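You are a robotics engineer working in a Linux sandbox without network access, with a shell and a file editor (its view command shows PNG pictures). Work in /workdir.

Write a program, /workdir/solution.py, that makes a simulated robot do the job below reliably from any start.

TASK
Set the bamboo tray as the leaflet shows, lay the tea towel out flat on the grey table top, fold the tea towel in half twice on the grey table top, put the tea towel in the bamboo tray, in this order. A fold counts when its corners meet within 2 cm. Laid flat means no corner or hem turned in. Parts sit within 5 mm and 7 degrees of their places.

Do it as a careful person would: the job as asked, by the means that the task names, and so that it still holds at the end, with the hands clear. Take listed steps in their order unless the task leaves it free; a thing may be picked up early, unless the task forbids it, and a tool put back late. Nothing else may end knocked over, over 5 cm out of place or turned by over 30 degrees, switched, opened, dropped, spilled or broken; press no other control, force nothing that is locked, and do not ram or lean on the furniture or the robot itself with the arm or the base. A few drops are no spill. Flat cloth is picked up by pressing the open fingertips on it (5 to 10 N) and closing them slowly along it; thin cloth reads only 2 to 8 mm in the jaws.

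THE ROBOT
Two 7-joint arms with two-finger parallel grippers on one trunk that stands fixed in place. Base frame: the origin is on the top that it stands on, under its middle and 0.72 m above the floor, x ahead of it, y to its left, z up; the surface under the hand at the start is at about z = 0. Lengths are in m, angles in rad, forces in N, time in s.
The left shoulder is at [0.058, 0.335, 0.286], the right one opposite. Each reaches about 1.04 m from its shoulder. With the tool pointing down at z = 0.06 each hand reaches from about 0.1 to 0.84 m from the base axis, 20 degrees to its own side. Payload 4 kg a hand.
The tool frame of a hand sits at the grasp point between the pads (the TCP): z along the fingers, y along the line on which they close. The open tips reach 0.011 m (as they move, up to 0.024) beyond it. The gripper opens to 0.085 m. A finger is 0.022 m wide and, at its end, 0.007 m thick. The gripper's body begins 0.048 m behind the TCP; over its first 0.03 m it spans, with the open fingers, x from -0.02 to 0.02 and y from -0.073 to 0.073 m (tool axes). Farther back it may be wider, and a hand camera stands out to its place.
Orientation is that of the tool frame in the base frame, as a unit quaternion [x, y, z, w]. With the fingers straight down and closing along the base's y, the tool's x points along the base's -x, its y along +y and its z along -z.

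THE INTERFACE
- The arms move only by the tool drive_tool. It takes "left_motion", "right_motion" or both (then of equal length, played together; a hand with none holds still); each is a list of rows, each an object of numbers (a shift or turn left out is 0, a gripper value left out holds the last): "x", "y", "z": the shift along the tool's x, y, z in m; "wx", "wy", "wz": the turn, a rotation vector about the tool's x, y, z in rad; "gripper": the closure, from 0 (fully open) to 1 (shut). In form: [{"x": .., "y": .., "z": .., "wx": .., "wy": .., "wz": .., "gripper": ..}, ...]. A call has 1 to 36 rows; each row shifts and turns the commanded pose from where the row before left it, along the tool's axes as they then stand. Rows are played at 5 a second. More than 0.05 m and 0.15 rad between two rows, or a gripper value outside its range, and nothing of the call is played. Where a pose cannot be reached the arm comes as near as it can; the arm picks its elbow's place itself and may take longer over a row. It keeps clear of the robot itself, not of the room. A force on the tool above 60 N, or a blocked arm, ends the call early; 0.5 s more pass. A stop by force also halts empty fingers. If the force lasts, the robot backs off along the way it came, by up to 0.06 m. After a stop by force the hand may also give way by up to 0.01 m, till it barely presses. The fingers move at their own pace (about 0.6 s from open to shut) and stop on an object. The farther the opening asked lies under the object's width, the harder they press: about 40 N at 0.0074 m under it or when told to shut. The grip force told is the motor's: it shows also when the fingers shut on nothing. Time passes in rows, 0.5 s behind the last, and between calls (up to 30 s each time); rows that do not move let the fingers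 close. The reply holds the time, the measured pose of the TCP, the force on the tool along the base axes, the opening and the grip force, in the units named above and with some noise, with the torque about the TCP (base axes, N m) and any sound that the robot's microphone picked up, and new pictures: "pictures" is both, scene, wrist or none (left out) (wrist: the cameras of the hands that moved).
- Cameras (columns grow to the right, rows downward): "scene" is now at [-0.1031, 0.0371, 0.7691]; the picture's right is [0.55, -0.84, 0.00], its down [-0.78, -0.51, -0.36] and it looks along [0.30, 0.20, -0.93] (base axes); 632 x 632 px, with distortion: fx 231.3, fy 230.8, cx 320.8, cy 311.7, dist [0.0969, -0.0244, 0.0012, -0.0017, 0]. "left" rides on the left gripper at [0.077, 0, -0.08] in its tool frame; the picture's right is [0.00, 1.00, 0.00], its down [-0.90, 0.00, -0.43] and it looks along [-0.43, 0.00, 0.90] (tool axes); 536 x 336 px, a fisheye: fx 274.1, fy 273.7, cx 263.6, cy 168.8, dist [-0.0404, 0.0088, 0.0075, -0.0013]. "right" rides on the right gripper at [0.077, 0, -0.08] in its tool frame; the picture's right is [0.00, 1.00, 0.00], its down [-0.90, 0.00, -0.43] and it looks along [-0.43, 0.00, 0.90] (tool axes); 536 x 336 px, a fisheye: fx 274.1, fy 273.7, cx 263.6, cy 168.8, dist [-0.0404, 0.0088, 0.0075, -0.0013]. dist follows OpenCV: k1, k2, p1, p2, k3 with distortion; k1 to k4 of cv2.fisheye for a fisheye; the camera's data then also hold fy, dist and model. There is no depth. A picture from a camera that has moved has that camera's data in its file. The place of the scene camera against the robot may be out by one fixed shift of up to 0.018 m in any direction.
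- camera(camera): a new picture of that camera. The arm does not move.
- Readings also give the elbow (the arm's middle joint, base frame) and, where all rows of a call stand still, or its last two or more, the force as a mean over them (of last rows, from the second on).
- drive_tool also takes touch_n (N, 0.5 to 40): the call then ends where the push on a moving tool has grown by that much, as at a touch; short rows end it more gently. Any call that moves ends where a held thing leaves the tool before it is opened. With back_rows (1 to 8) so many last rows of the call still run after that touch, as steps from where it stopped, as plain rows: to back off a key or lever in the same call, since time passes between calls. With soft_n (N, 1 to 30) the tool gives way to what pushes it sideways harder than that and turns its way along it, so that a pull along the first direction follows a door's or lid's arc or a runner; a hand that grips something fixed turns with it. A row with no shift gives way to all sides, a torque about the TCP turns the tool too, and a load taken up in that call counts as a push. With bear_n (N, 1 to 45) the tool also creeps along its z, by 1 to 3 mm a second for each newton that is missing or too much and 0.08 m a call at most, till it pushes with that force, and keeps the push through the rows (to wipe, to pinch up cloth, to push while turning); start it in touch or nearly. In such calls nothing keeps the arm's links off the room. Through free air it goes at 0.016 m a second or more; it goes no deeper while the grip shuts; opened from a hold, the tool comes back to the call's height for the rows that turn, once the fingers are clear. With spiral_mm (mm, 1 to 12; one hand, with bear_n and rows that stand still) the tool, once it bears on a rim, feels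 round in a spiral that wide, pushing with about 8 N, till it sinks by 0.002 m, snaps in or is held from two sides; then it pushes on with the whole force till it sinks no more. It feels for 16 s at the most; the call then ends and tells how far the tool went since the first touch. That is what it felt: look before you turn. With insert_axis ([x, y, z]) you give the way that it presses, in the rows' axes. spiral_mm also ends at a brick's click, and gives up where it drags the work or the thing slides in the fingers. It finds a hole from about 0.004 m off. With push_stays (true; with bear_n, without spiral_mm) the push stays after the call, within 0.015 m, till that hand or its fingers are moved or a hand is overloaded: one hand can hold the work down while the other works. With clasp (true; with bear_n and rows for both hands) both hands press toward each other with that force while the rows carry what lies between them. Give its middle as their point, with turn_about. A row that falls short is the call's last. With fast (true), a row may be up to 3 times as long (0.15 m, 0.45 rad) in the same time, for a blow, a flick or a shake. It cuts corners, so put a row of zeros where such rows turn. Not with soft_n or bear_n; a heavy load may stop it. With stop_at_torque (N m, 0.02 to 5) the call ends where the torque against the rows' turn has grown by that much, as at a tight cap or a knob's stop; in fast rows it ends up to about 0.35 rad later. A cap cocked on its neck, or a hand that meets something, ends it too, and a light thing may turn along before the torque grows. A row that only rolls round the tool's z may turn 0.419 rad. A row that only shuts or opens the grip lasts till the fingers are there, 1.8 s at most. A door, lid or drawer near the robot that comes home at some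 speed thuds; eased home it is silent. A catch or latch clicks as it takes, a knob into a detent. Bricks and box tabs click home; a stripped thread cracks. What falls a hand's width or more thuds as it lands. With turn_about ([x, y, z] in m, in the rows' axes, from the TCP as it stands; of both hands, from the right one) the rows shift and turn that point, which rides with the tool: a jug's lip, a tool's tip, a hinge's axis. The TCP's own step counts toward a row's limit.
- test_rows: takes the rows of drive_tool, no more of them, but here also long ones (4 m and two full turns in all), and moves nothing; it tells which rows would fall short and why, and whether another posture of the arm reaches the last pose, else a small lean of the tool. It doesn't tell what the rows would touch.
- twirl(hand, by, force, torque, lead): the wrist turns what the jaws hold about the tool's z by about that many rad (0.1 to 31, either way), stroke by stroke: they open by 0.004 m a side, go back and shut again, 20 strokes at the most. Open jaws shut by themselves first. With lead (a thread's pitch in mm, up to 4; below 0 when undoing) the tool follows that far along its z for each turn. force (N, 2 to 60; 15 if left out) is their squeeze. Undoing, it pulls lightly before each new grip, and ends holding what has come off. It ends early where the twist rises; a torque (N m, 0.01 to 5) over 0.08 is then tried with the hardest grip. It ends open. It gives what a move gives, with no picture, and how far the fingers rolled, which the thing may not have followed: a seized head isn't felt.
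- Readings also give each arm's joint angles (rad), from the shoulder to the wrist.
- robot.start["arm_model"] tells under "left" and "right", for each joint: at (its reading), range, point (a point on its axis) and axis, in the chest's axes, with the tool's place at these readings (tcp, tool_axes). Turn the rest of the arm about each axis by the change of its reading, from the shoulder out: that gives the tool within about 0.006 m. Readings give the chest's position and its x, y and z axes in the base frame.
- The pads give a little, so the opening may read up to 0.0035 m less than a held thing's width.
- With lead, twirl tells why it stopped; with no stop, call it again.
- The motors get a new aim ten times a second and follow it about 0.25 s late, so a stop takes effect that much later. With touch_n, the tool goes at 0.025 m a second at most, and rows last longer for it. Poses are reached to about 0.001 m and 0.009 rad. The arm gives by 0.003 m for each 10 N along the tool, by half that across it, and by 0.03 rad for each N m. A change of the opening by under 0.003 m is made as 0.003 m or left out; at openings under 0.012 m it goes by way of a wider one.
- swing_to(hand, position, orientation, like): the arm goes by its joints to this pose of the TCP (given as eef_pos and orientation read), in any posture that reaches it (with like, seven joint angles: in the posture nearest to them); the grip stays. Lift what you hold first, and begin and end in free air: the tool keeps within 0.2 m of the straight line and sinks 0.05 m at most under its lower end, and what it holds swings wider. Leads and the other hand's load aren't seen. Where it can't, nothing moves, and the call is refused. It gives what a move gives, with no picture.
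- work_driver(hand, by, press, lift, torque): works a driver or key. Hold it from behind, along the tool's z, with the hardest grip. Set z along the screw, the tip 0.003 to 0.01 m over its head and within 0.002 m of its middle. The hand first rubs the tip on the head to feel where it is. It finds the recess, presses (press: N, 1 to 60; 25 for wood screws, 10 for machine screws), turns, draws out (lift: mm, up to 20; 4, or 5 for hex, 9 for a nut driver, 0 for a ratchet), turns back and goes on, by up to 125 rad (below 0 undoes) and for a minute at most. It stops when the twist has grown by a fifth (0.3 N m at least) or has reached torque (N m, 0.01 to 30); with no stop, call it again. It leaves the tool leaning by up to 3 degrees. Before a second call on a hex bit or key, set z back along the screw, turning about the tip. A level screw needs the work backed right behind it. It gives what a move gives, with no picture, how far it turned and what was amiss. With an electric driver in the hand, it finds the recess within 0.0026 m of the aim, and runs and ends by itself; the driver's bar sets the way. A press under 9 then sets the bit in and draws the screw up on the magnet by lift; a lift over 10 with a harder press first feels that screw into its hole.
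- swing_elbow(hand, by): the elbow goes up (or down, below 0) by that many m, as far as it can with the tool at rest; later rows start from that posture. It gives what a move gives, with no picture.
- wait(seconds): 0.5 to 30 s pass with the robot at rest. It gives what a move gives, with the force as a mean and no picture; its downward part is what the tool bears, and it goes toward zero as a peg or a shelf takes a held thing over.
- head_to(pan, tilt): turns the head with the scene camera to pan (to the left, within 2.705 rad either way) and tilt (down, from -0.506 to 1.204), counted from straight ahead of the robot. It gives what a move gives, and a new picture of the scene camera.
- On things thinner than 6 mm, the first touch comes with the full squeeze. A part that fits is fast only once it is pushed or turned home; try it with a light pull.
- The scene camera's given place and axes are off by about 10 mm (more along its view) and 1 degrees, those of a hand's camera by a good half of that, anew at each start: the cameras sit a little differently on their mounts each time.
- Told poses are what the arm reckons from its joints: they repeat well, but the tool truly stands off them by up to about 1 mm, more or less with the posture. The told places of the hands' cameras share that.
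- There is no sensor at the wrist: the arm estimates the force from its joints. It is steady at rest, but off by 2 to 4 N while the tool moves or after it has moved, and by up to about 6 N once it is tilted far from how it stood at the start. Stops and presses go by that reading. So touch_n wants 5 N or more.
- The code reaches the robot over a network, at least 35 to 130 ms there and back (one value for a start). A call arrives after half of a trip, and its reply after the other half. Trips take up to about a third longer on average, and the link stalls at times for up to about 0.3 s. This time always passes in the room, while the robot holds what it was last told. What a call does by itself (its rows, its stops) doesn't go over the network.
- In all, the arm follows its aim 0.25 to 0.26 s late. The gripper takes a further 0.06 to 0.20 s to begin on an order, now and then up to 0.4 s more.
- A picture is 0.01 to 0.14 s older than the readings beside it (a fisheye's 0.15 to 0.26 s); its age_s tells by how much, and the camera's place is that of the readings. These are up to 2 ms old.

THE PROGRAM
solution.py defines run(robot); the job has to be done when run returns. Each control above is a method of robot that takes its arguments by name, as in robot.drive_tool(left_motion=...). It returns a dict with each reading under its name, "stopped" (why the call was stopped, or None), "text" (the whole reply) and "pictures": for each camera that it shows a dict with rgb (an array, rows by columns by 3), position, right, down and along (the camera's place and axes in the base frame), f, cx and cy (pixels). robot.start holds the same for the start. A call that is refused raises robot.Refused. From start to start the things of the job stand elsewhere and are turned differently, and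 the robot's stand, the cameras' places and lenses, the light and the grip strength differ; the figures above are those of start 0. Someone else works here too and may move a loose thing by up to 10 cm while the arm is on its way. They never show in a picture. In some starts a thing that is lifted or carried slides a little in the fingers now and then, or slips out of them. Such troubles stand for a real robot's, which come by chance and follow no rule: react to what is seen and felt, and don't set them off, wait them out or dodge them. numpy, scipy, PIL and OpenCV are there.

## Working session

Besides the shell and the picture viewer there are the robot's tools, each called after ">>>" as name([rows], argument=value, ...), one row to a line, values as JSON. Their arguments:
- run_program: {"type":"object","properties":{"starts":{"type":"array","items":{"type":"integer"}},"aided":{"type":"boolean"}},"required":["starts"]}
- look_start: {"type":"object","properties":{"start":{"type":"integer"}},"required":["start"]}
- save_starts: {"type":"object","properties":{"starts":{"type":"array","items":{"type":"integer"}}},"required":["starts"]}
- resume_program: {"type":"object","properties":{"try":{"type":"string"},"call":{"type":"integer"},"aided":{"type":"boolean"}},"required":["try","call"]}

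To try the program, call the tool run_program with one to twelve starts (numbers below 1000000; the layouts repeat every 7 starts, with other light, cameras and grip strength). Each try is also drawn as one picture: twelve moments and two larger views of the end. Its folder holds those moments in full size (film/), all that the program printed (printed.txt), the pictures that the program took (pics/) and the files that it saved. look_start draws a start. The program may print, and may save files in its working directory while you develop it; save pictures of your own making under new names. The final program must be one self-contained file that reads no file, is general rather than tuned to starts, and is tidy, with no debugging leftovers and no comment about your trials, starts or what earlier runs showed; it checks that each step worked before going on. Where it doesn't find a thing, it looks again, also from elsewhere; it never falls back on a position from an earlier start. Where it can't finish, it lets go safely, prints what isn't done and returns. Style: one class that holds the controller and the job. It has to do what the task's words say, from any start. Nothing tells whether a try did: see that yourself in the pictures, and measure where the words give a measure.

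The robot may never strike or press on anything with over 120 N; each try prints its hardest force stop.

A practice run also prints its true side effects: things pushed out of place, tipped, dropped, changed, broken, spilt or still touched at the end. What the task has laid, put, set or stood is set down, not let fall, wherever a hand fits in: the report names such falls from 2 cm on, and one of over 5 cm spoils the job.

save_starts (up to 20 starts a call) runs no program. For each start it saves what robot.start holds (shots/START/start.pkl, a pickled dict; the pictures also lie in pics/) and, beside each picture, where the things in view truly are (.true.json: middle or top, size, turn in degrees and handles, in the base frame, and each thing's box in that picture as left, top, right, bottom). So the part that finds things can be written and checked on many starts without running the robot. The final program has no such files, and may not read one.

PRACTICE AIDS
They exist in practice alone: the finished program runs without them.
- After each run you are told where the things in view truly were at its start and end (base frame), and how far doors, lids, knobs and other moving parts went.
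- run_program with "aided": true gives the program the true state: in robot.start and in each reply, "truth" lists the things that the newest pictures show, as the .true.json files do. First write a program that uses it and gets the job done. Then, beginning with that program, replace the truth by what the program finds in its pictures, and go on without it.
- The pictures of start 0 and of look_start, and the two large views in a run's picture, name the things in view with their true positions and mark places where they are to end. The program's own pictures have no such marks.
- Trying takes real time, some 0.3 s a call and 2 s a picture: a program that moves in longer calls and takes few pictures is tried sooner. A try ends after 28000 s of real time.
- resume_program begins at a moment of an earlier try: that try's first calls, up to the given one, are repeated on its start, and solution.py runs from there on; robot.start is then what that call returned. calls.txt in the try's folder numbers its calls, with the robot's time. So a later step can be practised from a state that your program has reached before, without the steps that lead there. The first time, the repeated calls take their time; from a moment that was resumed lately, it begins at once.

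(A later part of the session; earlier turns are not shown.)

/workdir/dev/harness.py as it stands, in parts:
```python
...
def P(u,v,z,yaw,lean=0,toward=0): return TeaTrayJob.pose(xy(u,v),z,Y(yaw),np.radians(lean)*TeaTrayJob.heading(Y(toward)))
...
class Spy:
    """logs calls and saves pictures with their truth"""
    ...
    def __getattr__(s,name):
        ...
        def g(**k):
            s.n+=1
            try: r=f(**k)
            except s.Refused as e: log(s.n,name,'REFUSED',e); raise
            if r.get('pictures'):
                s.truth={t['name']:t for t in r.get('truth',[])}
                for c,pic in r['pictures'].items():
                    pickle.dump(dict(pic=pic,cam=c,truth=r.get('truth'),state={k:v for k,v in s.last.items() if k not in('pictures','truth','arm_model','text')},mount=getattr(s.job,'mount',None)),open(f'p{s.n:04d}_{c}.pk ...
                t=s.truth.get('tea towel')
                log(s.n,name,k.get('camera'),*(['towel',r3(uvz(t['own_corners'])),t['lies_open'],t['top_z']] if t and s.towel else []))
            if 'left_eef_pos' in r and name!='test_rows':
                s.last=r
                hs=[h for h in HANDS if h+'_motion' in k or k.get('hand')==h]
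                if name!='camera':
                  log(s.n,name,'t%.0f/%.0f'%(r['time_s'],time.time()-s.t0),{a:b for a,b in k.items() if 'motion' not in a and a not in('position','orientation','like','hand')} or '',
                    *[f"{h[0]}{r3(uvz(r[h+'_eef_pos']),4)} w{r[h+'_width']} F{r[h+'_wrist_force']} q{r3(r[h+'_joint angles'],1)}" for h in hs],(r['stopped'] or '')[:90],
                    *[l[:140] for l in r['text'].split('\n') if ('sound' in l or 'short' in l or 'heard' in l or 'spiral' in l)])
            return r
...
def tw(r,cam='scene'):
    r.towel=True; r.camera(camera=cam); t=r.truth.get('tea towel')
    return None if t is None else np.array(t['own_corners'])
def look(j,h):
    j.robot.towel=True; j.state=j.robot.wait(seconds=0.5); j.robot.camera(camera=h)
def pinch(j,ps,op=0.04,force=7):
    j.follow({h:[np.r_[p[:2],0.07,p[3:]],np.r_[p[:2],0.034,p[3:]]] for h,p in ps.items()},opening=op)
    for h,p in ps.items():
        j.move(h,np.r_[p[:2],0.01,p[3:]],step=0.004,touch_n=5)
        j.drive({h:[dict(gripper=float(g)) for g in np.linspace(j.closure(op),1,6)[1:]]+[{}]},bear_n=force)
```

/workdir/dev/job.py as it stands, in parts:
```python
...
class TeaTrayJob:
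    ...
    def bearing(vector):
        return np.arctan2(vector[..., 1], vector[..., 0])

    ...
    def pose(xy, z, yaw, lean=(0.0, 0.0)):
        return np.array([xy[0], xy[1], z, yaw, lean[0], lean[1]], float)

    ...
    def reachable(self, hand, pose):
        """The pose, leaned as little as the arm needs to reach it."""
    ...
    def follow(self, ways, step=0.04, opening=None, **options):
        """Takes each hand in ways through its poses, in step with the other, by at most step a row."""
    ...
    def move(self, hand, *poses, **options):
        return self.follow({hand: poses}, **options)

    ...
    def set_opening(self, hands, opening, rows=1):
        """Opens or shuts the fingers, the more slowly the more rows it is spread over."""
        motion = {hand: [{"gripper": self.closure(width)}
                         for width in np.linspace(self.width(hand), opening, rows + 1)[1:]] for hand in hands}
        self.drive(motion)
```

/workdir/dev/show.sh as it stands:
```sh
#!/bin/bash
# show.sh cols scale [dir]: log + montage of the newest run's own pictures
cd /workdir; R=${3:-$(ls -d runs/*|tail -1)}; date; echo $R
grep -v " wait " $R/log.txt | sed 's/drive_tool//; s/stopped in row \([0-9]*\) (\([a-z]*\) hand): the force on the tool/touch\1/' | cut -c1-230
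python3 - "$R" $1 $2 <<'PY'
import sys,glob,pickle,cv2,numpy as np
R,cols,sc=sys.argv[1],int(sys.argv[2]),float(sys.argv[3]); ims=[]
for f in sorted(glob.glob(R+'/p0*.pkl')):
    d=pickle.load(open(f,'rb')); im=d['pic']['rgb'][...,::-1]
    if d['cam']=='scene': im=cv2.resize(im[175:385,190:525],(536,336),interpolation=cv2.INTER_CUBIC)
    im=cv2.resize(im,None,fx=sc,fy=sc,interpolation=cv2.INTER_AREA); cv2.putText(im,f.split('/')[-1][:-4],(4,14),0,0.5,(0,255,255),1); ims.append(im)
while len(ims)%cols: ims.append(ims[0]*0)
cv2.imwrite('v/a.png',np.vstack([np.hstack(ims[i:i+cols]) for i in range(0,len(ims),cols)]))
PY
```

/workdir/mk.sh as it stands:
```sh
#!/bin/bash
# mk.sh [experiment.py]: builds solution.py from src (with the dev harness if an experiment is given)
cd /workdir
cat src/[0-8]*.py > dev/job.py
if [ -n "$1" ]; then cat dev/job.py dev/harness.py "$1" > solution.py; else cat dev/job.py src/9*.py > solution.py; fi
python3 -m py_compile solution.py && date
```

```bash
/workdir/dev/show.sh 2 1
```

```text
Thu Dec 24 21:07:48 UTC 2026
runs/009_start5
1  t185/1  l[0.8502, 0.1216, 0.1999] w0.0407 F[-0.6, 0.0, 0.3] q[-0.4, 0.7, 0.5, 1.2, -0.3, 1.3, -1.5] 
2  t187/3  l[0.9562, 0.166, 0.0369] w0.0407 F[-0.7, 0.0, 1.0] q[-0.6, 1.2, 0.4, 0.8, -0.4, 1.2, -1.4] 
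3  t189/6 {'touch_n': 5} l[0.9552, 0.1657, 0.0239] w0.0407 F[-1.0, -0.9, 1.0] q[-0.6, 1.2, 0.4, 0.8, -0.4, 1.2, -1.4] touch6 changed by as much as was asked; the c
4  t192/13 {'bear_n': 7} l[0.9564, 0.1653, 0.0252] w0.0024 F[-1.3, -1.4, 6.9] q[-0.6, 1.2, 0.4, 0.8, -0.4, 1.2, -1.4] 
6 camera left towel [[0.841, -0.075, 0.001], [0.96, -0.096, 0.001], [0.957, 0.185, 0.0], [0.837, 0.202, 0.001]] 0.46 0.053
7  t201/36  l[0.1208, -0.1692, 0.4595] w0.0024 F[0.7, 0.4, -1.0] q[0.4, -0.1, -0.6, 1.6, -0.1, 1.3, -1.8] 
8 camera scene towel [[0.187, -0.183, 0.056], [0.053, -0.165, 0.145], [0.136, -0.18, 0.435], [0.165, -0.185, 0.208]] 0.13 0.453
9  t205/51  l[0.46, -0.0792, 0.0398] w0.0024 F[-1.2, 0.2, -0.9] q[-0.0, 0.6, -0.3, 2.2, 0.4, 0.4, -1.4] 
10 camera scene towel [[0.121, -0.162, 0.001], [0.146, -0.078, 0.014], [0.479, -0.081, 0.015], [0.292, -0.173, 0.007]] 0.43 0.041
11 swing_to t208/61  r[0.2, -0.1493, 0.2194] w0.0851 F[0.4, -1.0, -0.2] q[1.1, 0.3, -0.0, 1.8, 0.0, 1.1, -1.1] 
13 camera right towel [[0.121, -0.162, 0.001], [0.146, -0.078, 0.014], [0.479, -0.081, 0.015], [0.292, -0.173, 0.007]] 0.43 0.041
```

View /workdir/v/a.png

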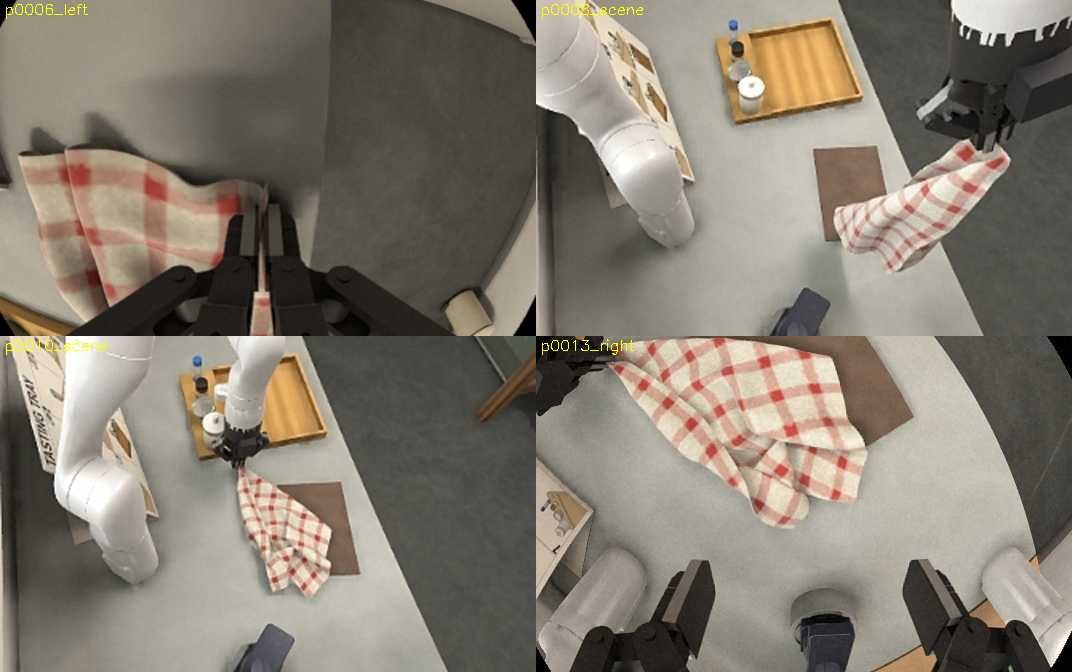

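```bash
cd /workdir; cat > dev/e3.py <<'EOF'
def run(robot):
    r=Spy(robot); j=r.job=TeaTrayJob(r); L='left'; R='right'
    pinch(j,{R:P(0.143,-0.157,0,10)})
    look(j,R)
    j.follow({L:[P(0.46,-0.1,0.1,0),P(0.465,-0.2,0.26,0),P(0.47,-0.22,0.26,0)],R:[P(0.143,-0.16,0.1,10),P(0.12,-0.2,0.26,0),P(0.105,-0.22,0.26,0)]})
    tw(r)
    j.follow({L:[P(0.47,-0.18,0.18,0),P(0.47,-0.05,0.06,0),P(0.47,0.02,0.035,0,10,180)],R:[P(0.105,-0.18,0.18,0),P(0.105,-0.05,0.06,0),P(0.105,0.02,0.035,-30)]})
    tw(r)
    j.set_opening([R],0.04)
    j.move(R,P(0.11,0.0,0.1,-45),P(0.2,-0.15,0.2,-45))
    look(j,R)
EOF
./mk.sh dev/e3.py; tail -2 runs/009_start5/calls.txt
```

```text
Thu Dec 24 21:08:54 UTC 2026
152 209.5 s wait
153 209.6 s camera
```

>>> resume_program(try="009_start5", call=153, aided=true)

```text
start 5: the program ran to its end; ended at 228 s after 13 calls; force stops 0; side effects: tea towel is still touched; picture: runs/010_start5/film.png
truly, at the start (base frame, m): brewing cup middle [0.388, 0.118, 0.037], turned 35.0 degrees; steel infuser middle [0.258, 0.025, 0.032], turned 35.0 degrees; china lid middle [0.379, 0.01, 0.021], turned 35.0 degrees; tasting bowl middle [0.306, -0.042, 0.027], turned 35.0 degrees; sample jar middle [0.446, 0.054, 0.032], turned 35.0 degrees; sand timer middle [0.32, 0.075, 0.042], turned 35.0 degrees; tea towel middle [0.588, 0.655, 0.017], its own corners [[0.648, 0.542, 0.001], [0.746, 0.611, 0.001], [0.558, 0.821, 0.001], [0.446, 0.727, 0.001]], 43% lying open; grey table top top [0.235, 0.289, 0.0], turned -135.0 degrees; bamboo tray top [0.589, 0.309, 0.006], turned 45.0 degrees; tasting leaflet middle [0.223, 0.575, 0.133], turned 53.0 degrees; short parts board middle [0.346, 0.039, 0.003], turned 35.0 degrees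; bamboo tray middle [0.56, 0.338, 0.012], turned 45.0 degrees
truly, at the end (base frame, m): brewing cup middle [0.414, 0.354, 0.037], turned 81.0 degrees; steel infuser middle [0.415, 0.353, 0.052], turned 76.0 degrees; china lid middle [0.414, 0.354, 0.086], turned 80.0 degrees; tasting bowl middle [0.465, 0.411, 0.032], turned -8.0 degrees; sample jar middle [0.516, 0.457, 0.032], turned 79.0 degrees; sand timer middle [0.554, 0.494, 0.042], turned 35.0 degrees; tea towel middle [0.218, 0.179, 0.007], its own corners [[0.028, 0.066, 0.007], [0.268, 0.063, 0.01], [0.331, 0.357, 0.007], [0.343, 0.117, 0.013]], 50% lying open; grey table top top [0.235, 0.289, 0.0], turned -135.0 degrees; bamboo tray top [0.589, 0.309, 0.006], turned 45.0 degrees; short parts board middle [0.346, 0.039, 0.003], turned 35.0 degrees; bamboo tray middle [0.56, 0.338, 0.012], turned 45.0 degrees; tasting leaflet middle [0.223, 0.575, 0.133], turned 53.0 degrees
```

```bash
/workdir/dev/show.sh 2 1
```

```text
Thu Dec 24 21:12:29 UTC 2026
runs/010_start5
1  t212/6  r[0.1413, -0.1566, 0.0342] w0.0405 F[-1.2, 0.1, 1.2] q[1.0, 0.6, -0.2, 2.2, 0.3, 0.4, -0.4] 
2  t214/11 {'touch_n': 5} r[0.143, -0.1567, 0.0243] w0.0405 F[-0.9, 0.0, 2.0] q[1.0, 0.6, -0.2, 2.2, 0.3, 0.4, -0.4] touch5 changed by as much as was asked; the 
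3  t216/19 {'bear_n': 7} r[0.1433, -0.1573, 0.026] w0.0035 F[-0.9, -0.2, 7.1] q[1.0, 0.6, -0.2, 2.2, 0.3, 0.4, -0.4] 
5 camera right towel [[0.133, -0.158, 0.001], [0.151, -0.067, 0.004], [0.479, -0.081, 0.015], [0.293, -0.173, 0.007]] 0.44 0.035
6  t220/35  l[0.4692, -0.2198, 0.2598] w0.0024 F[-1.5, -1.1, -0.1] q[0.0, 0.4, -0.5, 1.5, 0.2, 1.2, -1.3] r[0.1055, -0.2198, 0.2572] w0.0035 F[-0.6, 2.6, -0.6] q[0.7, 0.1, -0.3, 2.0, 0.0, 1.1, -0.2] 
7 camera scene towel [[0.084, -0.233, 0.231], [0.214, -0.214, 0.046], [0.489, -0.221, 0.234], [0.332, -0.242, 0.05]] 0.17 0.252
8  t223/47  l[0.4704, 0.0198, 0.0341] w0.0024 F[0.5, -0.8, -0.8] q[-0.5, 0.6, -0.4, 2.3, 0.3, 0.4, -1.0] r[0.1038, 0.0192, 0.0341] w0.0035 F[-0.2, -0.4, -0.1] q[1.5, 0.7, -0.1, 2.0, 0.1, 0.5, -1.4] 
9 camera scene towel [[0.074, 0.021, 0.009], [0.231, -0.146, 0.01], [0.486, 0.019, 0.006], [0.325, -0.161, 0.013]] 0.47 0.034
10  t224/53  r[0.1034, 0.0194, 0.0342] w0.0405 F[-0.9, -0.5, -1.0] q[1.5, 0.7, -0.1, 2.0, 0.1, 0.5, -1.4] 
11  t227/59  r[0.2, -0.15, 0.2014] w0.0405 F[-1.4, -0.7, -0.1] q[1.1, 0.4, 0.0, 1.8, -0.0, 1.0, -1.1] 
13 camera right towel [[0.066, 0.027, 0.007], [0.234, -0.145, 0.01], [0.486, 0.018, 0.007], [0.325, -0.16, 0.013]] 0.5 0.031
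```

View /workdir/v/a.png

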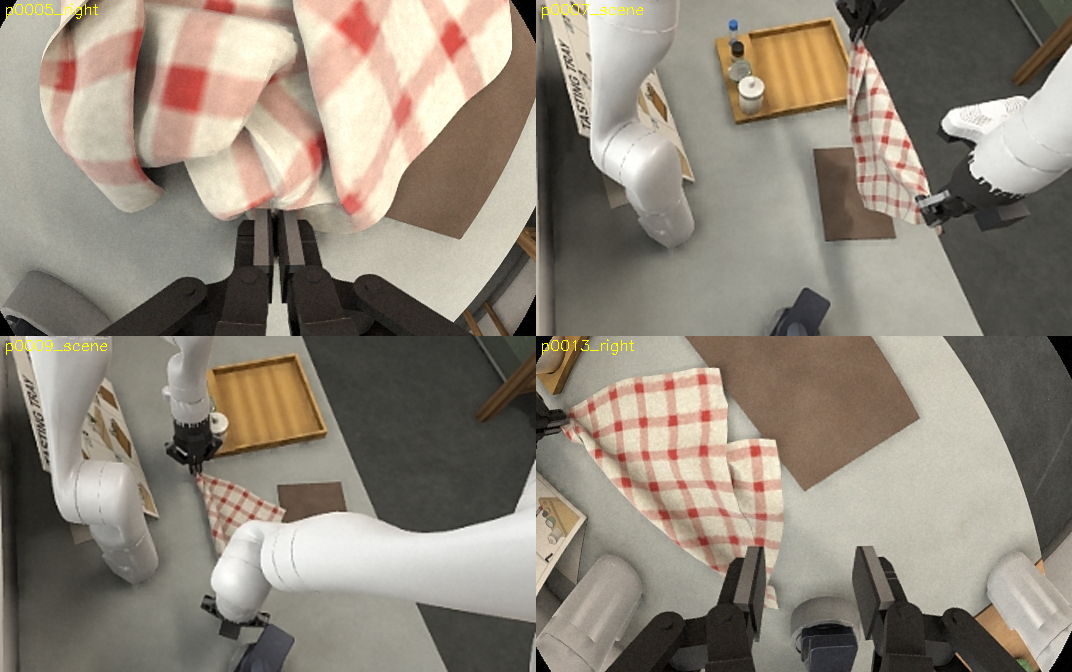

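```bash
cd /workdir; cat > dev/e3.py <<'EOF'
def run(robot):
    r=Spy(robot); j=r.job=TeaTrayJob(r); L='left'; R='right'
    pinch(j,{R:P(0.240,-0.118,0,40)})
    look(j,R)
    j.follow({L:[P(0.47,0.0,0.12,0,10,180),P(0.47,0.02,0.28,0)],R:[P(0.21,-0.08,0.12,20),P(0.17,0.02,0.28,0)]})
    tw(r)
    j.follow({L:[P(0.47,-0.01,0.22,0),P(0.47,-0.14,0.08,0),P(0.47,-0.25,0.038,0)],R:[P(0.17,-0.01,0.22,0),P(0.17,-0.14,0.08,0),P(0.17,-0.25,0.038,0)]},step=0.03)
    tw(r)
    j.set_opening([L,R],0.04)
    j.follow({L:[P(0.47,-0.26,0.1,0),P(0.5,-0.25,0.25,0)],R:[P(0.17,-0.26,0.1,0),P(0.22,-0.15,0.25,-90)]},opening=0.04)
    look(j,R); tw(r)
EOF
./mk.sh dev/e3.py; tail -1 runs/010_start5/calls.txt
```

```text
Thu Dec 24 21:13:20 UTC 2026
166 228.2 s camera
```

>>> resume_program(try="010_start5", call=166, aided=true)

```text
start 5: the program ran to its end; ended at 247 s after 14 calls; force stops 0; side effects: none; picture: runs/011_start5/film.png
truly, at the start (base frame, m): brewing cup middle [0.388, 0.118, 0.037], turned 35.0 degrees; steel infuser middle [0.258, 0.025, 0.032], turned 35.0 degrees; china lid middle [0.379, 0.01, 0.021], turned 35.0 degrees; tasting bowl middle [0.306, -0.042, 0.027], turned 35.0 degrees; sample jar middle [0.446, 0.054, 0.032], turned 35.0 degrees; sand timer middle [0.32, 0.075, 0.042], turned 35.0 degrees; tea towel middle [0.588, 0.655, 0.017], its own corners [[0.648, 0.542, 0.001], [0.746, 0.611, 0.001], [0.558, 0.821, 0.001], [0.446, 0.727, 0.001]], 43% lying open; grey table top top [0.235, 0.289, 0.0], turned -135.0 degrees; bamboo tray top [0.589, 0.309, 0.006], turned 45.0 degrees; tasting leaflet middle [0.223, 0.575, 0.133], turned 53.0 degrees; short parts board middle [0.346, 0.039, 0.003], turned 35.0 degrees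; bamboo tray middle [0.56, 0.338, 0.012], turned 45.0 degrees
truly, at the end (base frame, m): brewing cup middle [0.414, 0.354, 0.037], turned 81.0 degrees; steel infuser middle [0.415, 0.353, 0.052], turned 76.0 degrees; china lid middle [0.414, 0.354, 0.086], turned 80.0 degrees; tasting bowl middle [0.465, 0.411, 0.032], turned -8.0 degrees; sample jar middle [0.516, 0.457, 0.032], turned 79.0 degrees; sand timer middle [0.554, 0.494, 0.042], turned 35.0 degrees; tea towel middle [0.343, 0.202, 0.011], its own corners [[0.132, 0.193, 0.004], [0.339, 0.115, 0.031], [0.525, 0.15, 0.001], [0.394, 0.171, 0.002]], 35% lying open; grey table top top [0.235, 0.289, 0.0], turned -135.0 degrees; bamboo tray top [0.589, 0.309, 0.006], turned 45.0 degrees; short parts board middle [0.333, 0.042, 0.003], turned 36.0 degrees; bamboo tray middle [0.56, 0.338, 0.012], turned 45.0 degrees
```

```bash
/workdir/dev/show.sh 3 1
```

```text
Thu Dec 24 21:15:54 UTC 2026
runs/011_start5
1  t231/11  r[0.2397, -0.1188, 0.0334] w0.0405 F[-0.3, 1.8, -0.8] q[0.9, 0.8, -0.3, 1.8, 0.3, 0.6, 0.1] 
2  t233/15 {'touch_n': 5} r[0.2401, -0.1182, 0.028] w0.0405 F[-1.0, -0.8, -0.2] q[0.9, 0.8, -0.3, 1.8, 0.3, 0.6, 0.0] touch3 changed by as much as was asked; the 
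3  t235/23 {'bear_n': 7} r[0.2416, -0.1175, 0.0296] w0.0009 F[-0.5, 0.3, 7.8] q[0.9, 0.8, -0.3, 1.8, 0.3, 0.6, 0.0] 
5 camera right towel [[0.066, 0.027, 0.007], [0.225, -0.129, 0.016], [0.486, 0.018, 0.007], [0.322, -0.152, 0.022]] 0.49 0.031
6  t238/35  l[0.4696, 0.0094, 0.1929] w0.0024 F[1.1, -0.2, -0.8] q[-0.7, 0.2, -0.6, 2.1, 0.0, 0.9, -0.8] r[0.1895, -0.0352, 0.1895] w0.0 F[-0.8, -0.5, -0.1] q[1.2, 0.5, -0.2, 1.7, 0.1, 1.0, -0.5] stopped in row 6 (right hand): the
7 camera scene towel [[0.144, 0.028, 0.005], [0.32, -0.115, 0.031], [0.487, 0.008, 0.166], [0.397, -0.081, 0.004]] 0.34 0.184
8  t241/48  l[0.4697, -0.2505, 0.0378] w0.0024 F[-1.9, -0.2, -0.5] q[0.1, 0.8, -0.4, 1.7, 0.5, 0.7, -1.6] r[0.1694, -0.251, 0.0375] w0.0 F[-1.1, 1.2, -1.2] q[0.7, 0.6, -0.1, 2.1, 0.2, 0.4, -0.3] 
9 camera scene towel [[0.231, 0.045, 0.005], [0.321, -0.157, 0.032], [0.489, -0.252, 0.013], [0.4, -0.158, 0.001]] 0.35 0.039
10  t242/53  l[0.4697, -0.2502, 0.0379] w0.0405 F[0.0, 0.5, -0.5] q[0.1, 0.8, -0.4, 1.7, 0.5, 0.7, -1.6] r[0.1697, -0.2506, 0.0377] w0.04 F[-1.3, -0.2, -1.9] q[0.8, 0.6, -0.1, 2.1, 0.2, 0.4, -0.3] 
11  t246/57  l[0.5004, -0.2488, 0.2499] w0.0405 F[-2.9, 0.1, -0.8] q[-0.0, 0.6, -0.6, 1.4, 0.3, 1.3, -1.3] r[0.2205, -0.1498, 0.2505] w0.04 F[-0.4, -0.9, -1.1] q[1.2, 0.3, 0.1, 1.6, -0.0, 1.2, -1.8] 
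13 camera right towel [[0.23, 0.043, 0.004], [0.321, -0.158, 0.031], [0.477, -0.265, 0.001], [0.4, -0.158, 0.002]] 0.35 0.038
14 camera scene towel [[0.23, 0.043, 0.004], [0.321, -0.158, 0.031], [0.477, -0.265, 0.001], [0.4, -0.158, 0.002]] 0.35 0.038
```

View /workdir/v/a.png

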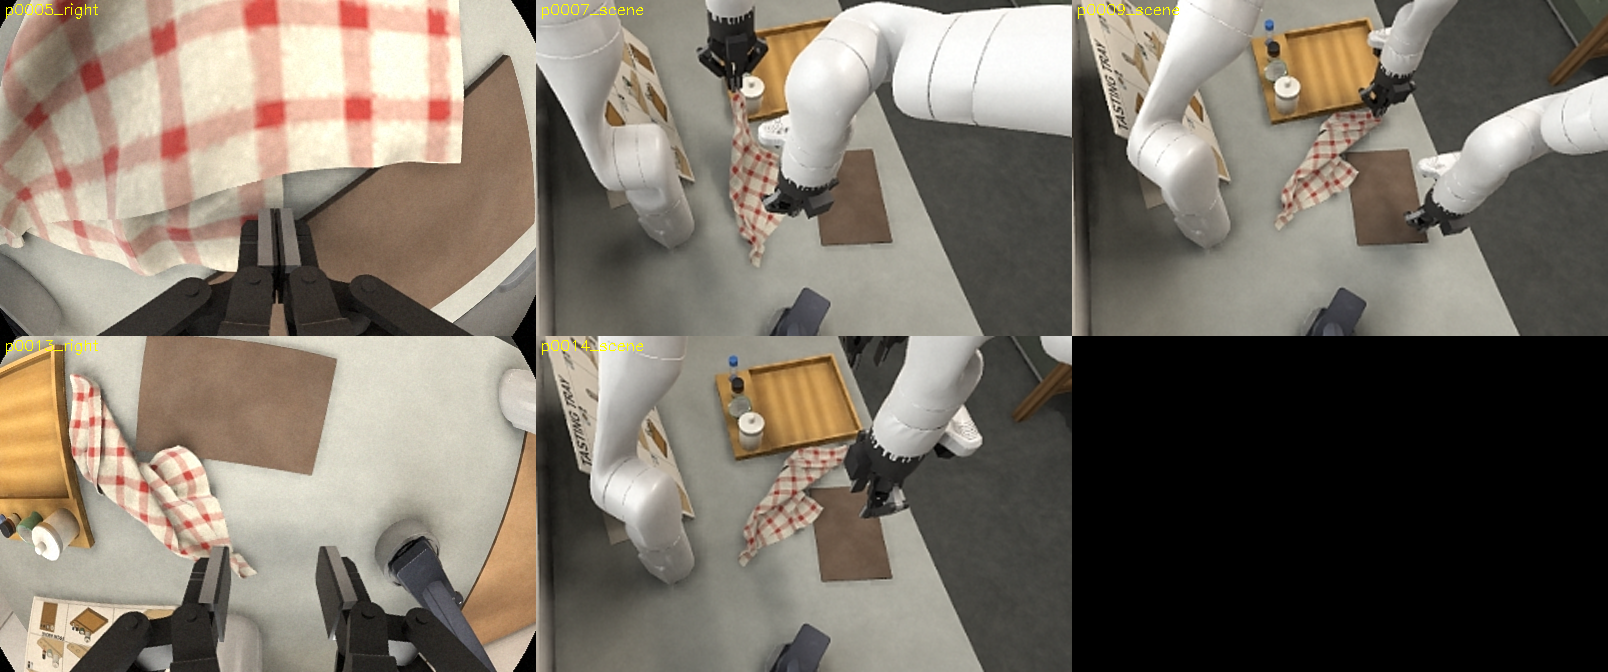

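```bash
cd /workdir; sed -i "s/(r\['stopped'\] or '')\[:90\]/(r['stopped'] or '')[:150]/" dev/harness.py; sed -i 's/the force on the tool\/touch\\1\//the force on the tool.*\/touch\\1\//; s/cut -c1-230/sed "s, q\\[[^]]*\\],,g" | cut -c1-260/' dev/show.sh; cat >> dev/harness.py <<'EOF'
def cp(j,h,c,i,k,m,along=0.02,inw=0.015,flip=False):
    """pinch pose at corner i, hem toward k, other hem toward m"""
    a=c[k,:2]-c[i,:2]; a/=np.linalg.norm(a); b=np.array([-a[1],a[0]]); b*=np.sign(b@(c[m,:2]-c[i,:2]))
    yaw=j.bearing(a if a@U>0 else -a)
    return j.reachable(h,j.pose(c[i,:2]+along*a+inw*b,0.025,yaw))
EOF
cat > dev/e3.py <<'EOF'
def run(robot):
    r=Spy(robot); j=r.job=TeaTrayJob(r); L='left'; R='right'
    pinch(j,{R:P(0.143,-0.157,0,10)})
    j.follow({L:[P(0.46,-0.1,0.1,0),P(0.47,-0.15,0.26,0)],R:[P(0.143,-0.16,0.1,10),P(0.1,-0.15,0.26,0)]})
    j.follow({L:[P(0.47,-0.11,0.18,0),P(0.47,0.02,0.06,0),P(0.47,0.1,0.035,0,15,160)],R:[P(0.1,-0.11,0.18,0),P(0.1,0.02,0.06,-15),P(0.1,0.09,0.035,-30)]})
    j.set_opening([R],0.04)
    j.move(R,P(0.11,0.08,0.1,-45),P(0.2,-0.1,0.2,-45))
    look(j,R); c=tw(r)
    pinch(j,{R:cp(j,R,c,1,2,0)})
    look(j,R)
    j.follow({L:[P(0.47,0.08,0.12,0,10,180),P(0.47,0.03,0.28,0)],R:[P(0.21,-0.02,0.12,20),P(0.17,0.03,0.28,0)]})
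    tw(r)
    j.follow({L:[P(0.47,-0.0,0.22,0),P(0.47,-0.14,0.08,0),P(0.47,-0.25,0.038,0)],R:[P(0.17,-0.0,0.22,0),P(0.17,-0.14,0.08,0),P(0.17,-0.25,0.038,0)]},step=0.03)
    tw(r)
    j.set_opening([L,R],0.04)
    j.follow({L:[P(0.47,-0.26,0.1,0),P(0.6,-0.25,0.25,0)],R:[P(0.17,-0.26,0.1,0),P(0.3,-0.15,0.25,-90)]},opening=0.085)
    look(j,R); tw(r)
EOF
./mk.sh dev/e3.py
```

```text
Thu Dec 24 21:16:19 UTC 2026
```

>>> resume_program(try="009_start5", call=153, aided=true)

```text
start 5: the program ran to its end; ended at 247 s after 24 calls; force stops 0; side effects: none; picture: runs/012_start5/film.png
truly, at the start (base frame, m): brewing cup middle [0.388, 0.118, 0.037], turned 35.0 degrees; steel infuser middle [0.258, 0.025, 0.032], turned 35.0 degrees; china lid middle [0.379, 0.01, 0.021], turned 35.0 degrees; tasting bowl middle [0.306, -0.042, 0.027], turned 35.0 degrees; sample jar middle [0.446, 0.054, 0.032], turned 35.0 degrees; sand timer middle [0.32, 0.075, 0.042], turned 35.0 degrees; tea towel middle [0.588, 0.655, 0.017], its own corners [[0.648, 0.542, 0.001], [0.746, 0.611, 0.001], [0.558, 0.821, 0.001], [0.446, 0.727, 0.001]], 43% lying open; grey table top top [0.235, 0.289, 0.0], turned -135.0 degrees; bamboo tray top [0.589, 0.309, 0.006], turned 45.0 degrees; tasting leaflet middle [0.223, 0.575, 0.133], turned 53.0 degrees; short parts board middle [0.346, 0.039, 0.003], turned 35.0 degrees; bamboo tray middle [0.56, 0.338, 0.012], turned 45.0 degrees
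truly, at the end (base frame, m): brewing cup middle [0.414, 0.354, 0.037], turned 81.0 degrees; steel infuser middle [0.415, 0.353, 0.052], turned 76.0 degrees; china lid middle [0.414, 0.354, 0.086], turned 80.0 degrees; tasting bowl middle [0.465, 0.411, 0.032], turned -8.0 degrees; sample jar middle [0.516, 0.457, 0.032], turned 79.0 degrees; sand timer middle [0.554, 0.494, 0.042], turned 35.0 degrees; tea towel middle [0.34, 0.07, 0.012], its own corners [[0.129, 0.117, 0.005], [0.295, -0.081, 0.009], [0.515, 0.185, 0.025], [0.309, 0.059, 0.007]], 40% lying open; grey table top top [0.235, 0.289, 0.0], turned -135.0 degrees; bamboo tray top [0.589, 0.309, 0.006], turned 45.0 degrees; short parts board middle [0.346, 0.039, 0.003], turned 35.0 degrees; bamboo tray middle [0.56, 0.338, 0.012], turned 45.0 degrees
```

```bash
/workdir/dev/show.sh 3 1
```

```text
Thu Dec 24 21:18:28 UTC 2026
runs/012_start5
1  t212/6  r[0.142, -0.1564, 0.0344] w0.0405 F[-0.7, -0.1, 1.2] 
2  t214/11 {'touch_n': 5} r[0.143, -0.157, 0.0242] w0.0405 F[-1.0, -0.3, 2.2] touch5
3  t216/20 {'bear_n': 7} r[0.1433, -0.1568, 0.0261] w0.0033 F[-1.1, -1.6, 7.4] 
4  t218/27  l[0.4692, -0.1495, 0.2603] w0.0024 F[-1.3, -0.9, 0.0] r[0.0988, -0.1498, 0.257] w0.0033 F[0.4, 0.5, -0.6] 
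5  t221/35  l[0.4711, 0.0998, 0.0346] w0.0024 F[0.8, 0.2, 0.9] r[0.1006, 0.0916, 0.0355] w0.0033 F[0.8, -0.6, 0.4] 
6  t222/38  r[0.1005, 0.0903, 0.0355] w0.04 F[0.2, -0.3, -0.8] 
7  t225/42  r[0.1993, -0.1003, 0.2007] w0.04 F[-1.3, 0.2, -1.1] 
9 camera right towel [[0.068, 0.092, 0.007], [0.208, -0.054, 0.001], [0.484, 0.101, 0.005], [0.324, -0.065, 0.005]] 0.42 0.035
10 camera scene towel [[0.068, 0.092, 0.007], [0.208, -0.054, 0.001], [0.484, 0.101, 0.005], [0.324, -0.065, 0.005]] 0.42 0.035
11  t229/52  r[0.2174, -0.032, 0.0336] w0.04 F[-0.7, -1.8, -0.5] 
12  t230/55 {'touch_n': 5} r[0.2184, -0.0312, 0.024] w0.04 F[-0.6, -0.5, 1.5] touch4
13  t232/60 {'bear_n': 7} r[0.2191, -0.0305, 0.0253] w0.0024 F[-0.3, -0.6, 7.0] 
15 camera right towel [[0.069, 0.089, 0.003], [0.202, -0.04, 0.003], [0.484, 0.101, 0.005], [0.325, -0.066, 0.005]] 0.41 0.033
16  t236/69  l[0.4695, 0.0296, 0.2804] w0.0024 F[-0.9, -0.5, -1.1] r[0.1684, 0.03, 0.2767] w0.0024 F[0.2, 0.4, -1.3] 
17 camera scene towel [[0.183, 0.066, 0.019], [0.148, 0.03, 0.255], [0.49, 0.029, 0.255], [0.262, -0.003, 0.182]] 0.17 0.271
18  t240/82  l[0.4704, -0.2487, 0.0379] w0.0024 F[-1.1, 0.3, -1.3] r[0.1703, -0.249, 0.0371] w0.0024 F[-0.9, 2.2, -1.1] 
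19 camera scene towel [[0.176, -0.009, 0.005], [0.15, -0.249, 0.015], [0.491, -0.25, 0.013], [0.26, -0.177, 0.007]] 0.38 0.039
20  t242/88  l[0.4703, -0.2498, 0.0368] w0.0405 F[-0.7, 0.4, -0.1] r[0.1703, -0.249, 0.0371] w0.0405 F[-1.0, 2.2, -1.0] 
21  t246/92  l[0.5993, -0.2488, 0.2499] w0.0851 F[-1.3, 0.0, -1.0] r[0.2999, -0.1505, 0.2497] w0.0851 F[0.5, -2.0, -0.2] 
23 camera right towel [[0.174, -0.008, 0.005], [0.151, -0.266, 0.009], [0.495, -0.233, 0.025], [0.26, -0.177, 0.007]] 0.4 0.042
24 camera scene towel [[0.174, -0.008, 0.005], [0.151, -0.266, 0.009], [0.495, -0.233, 0.025], [0.26, -0.177, 0.007]] 0.4 0.042
```

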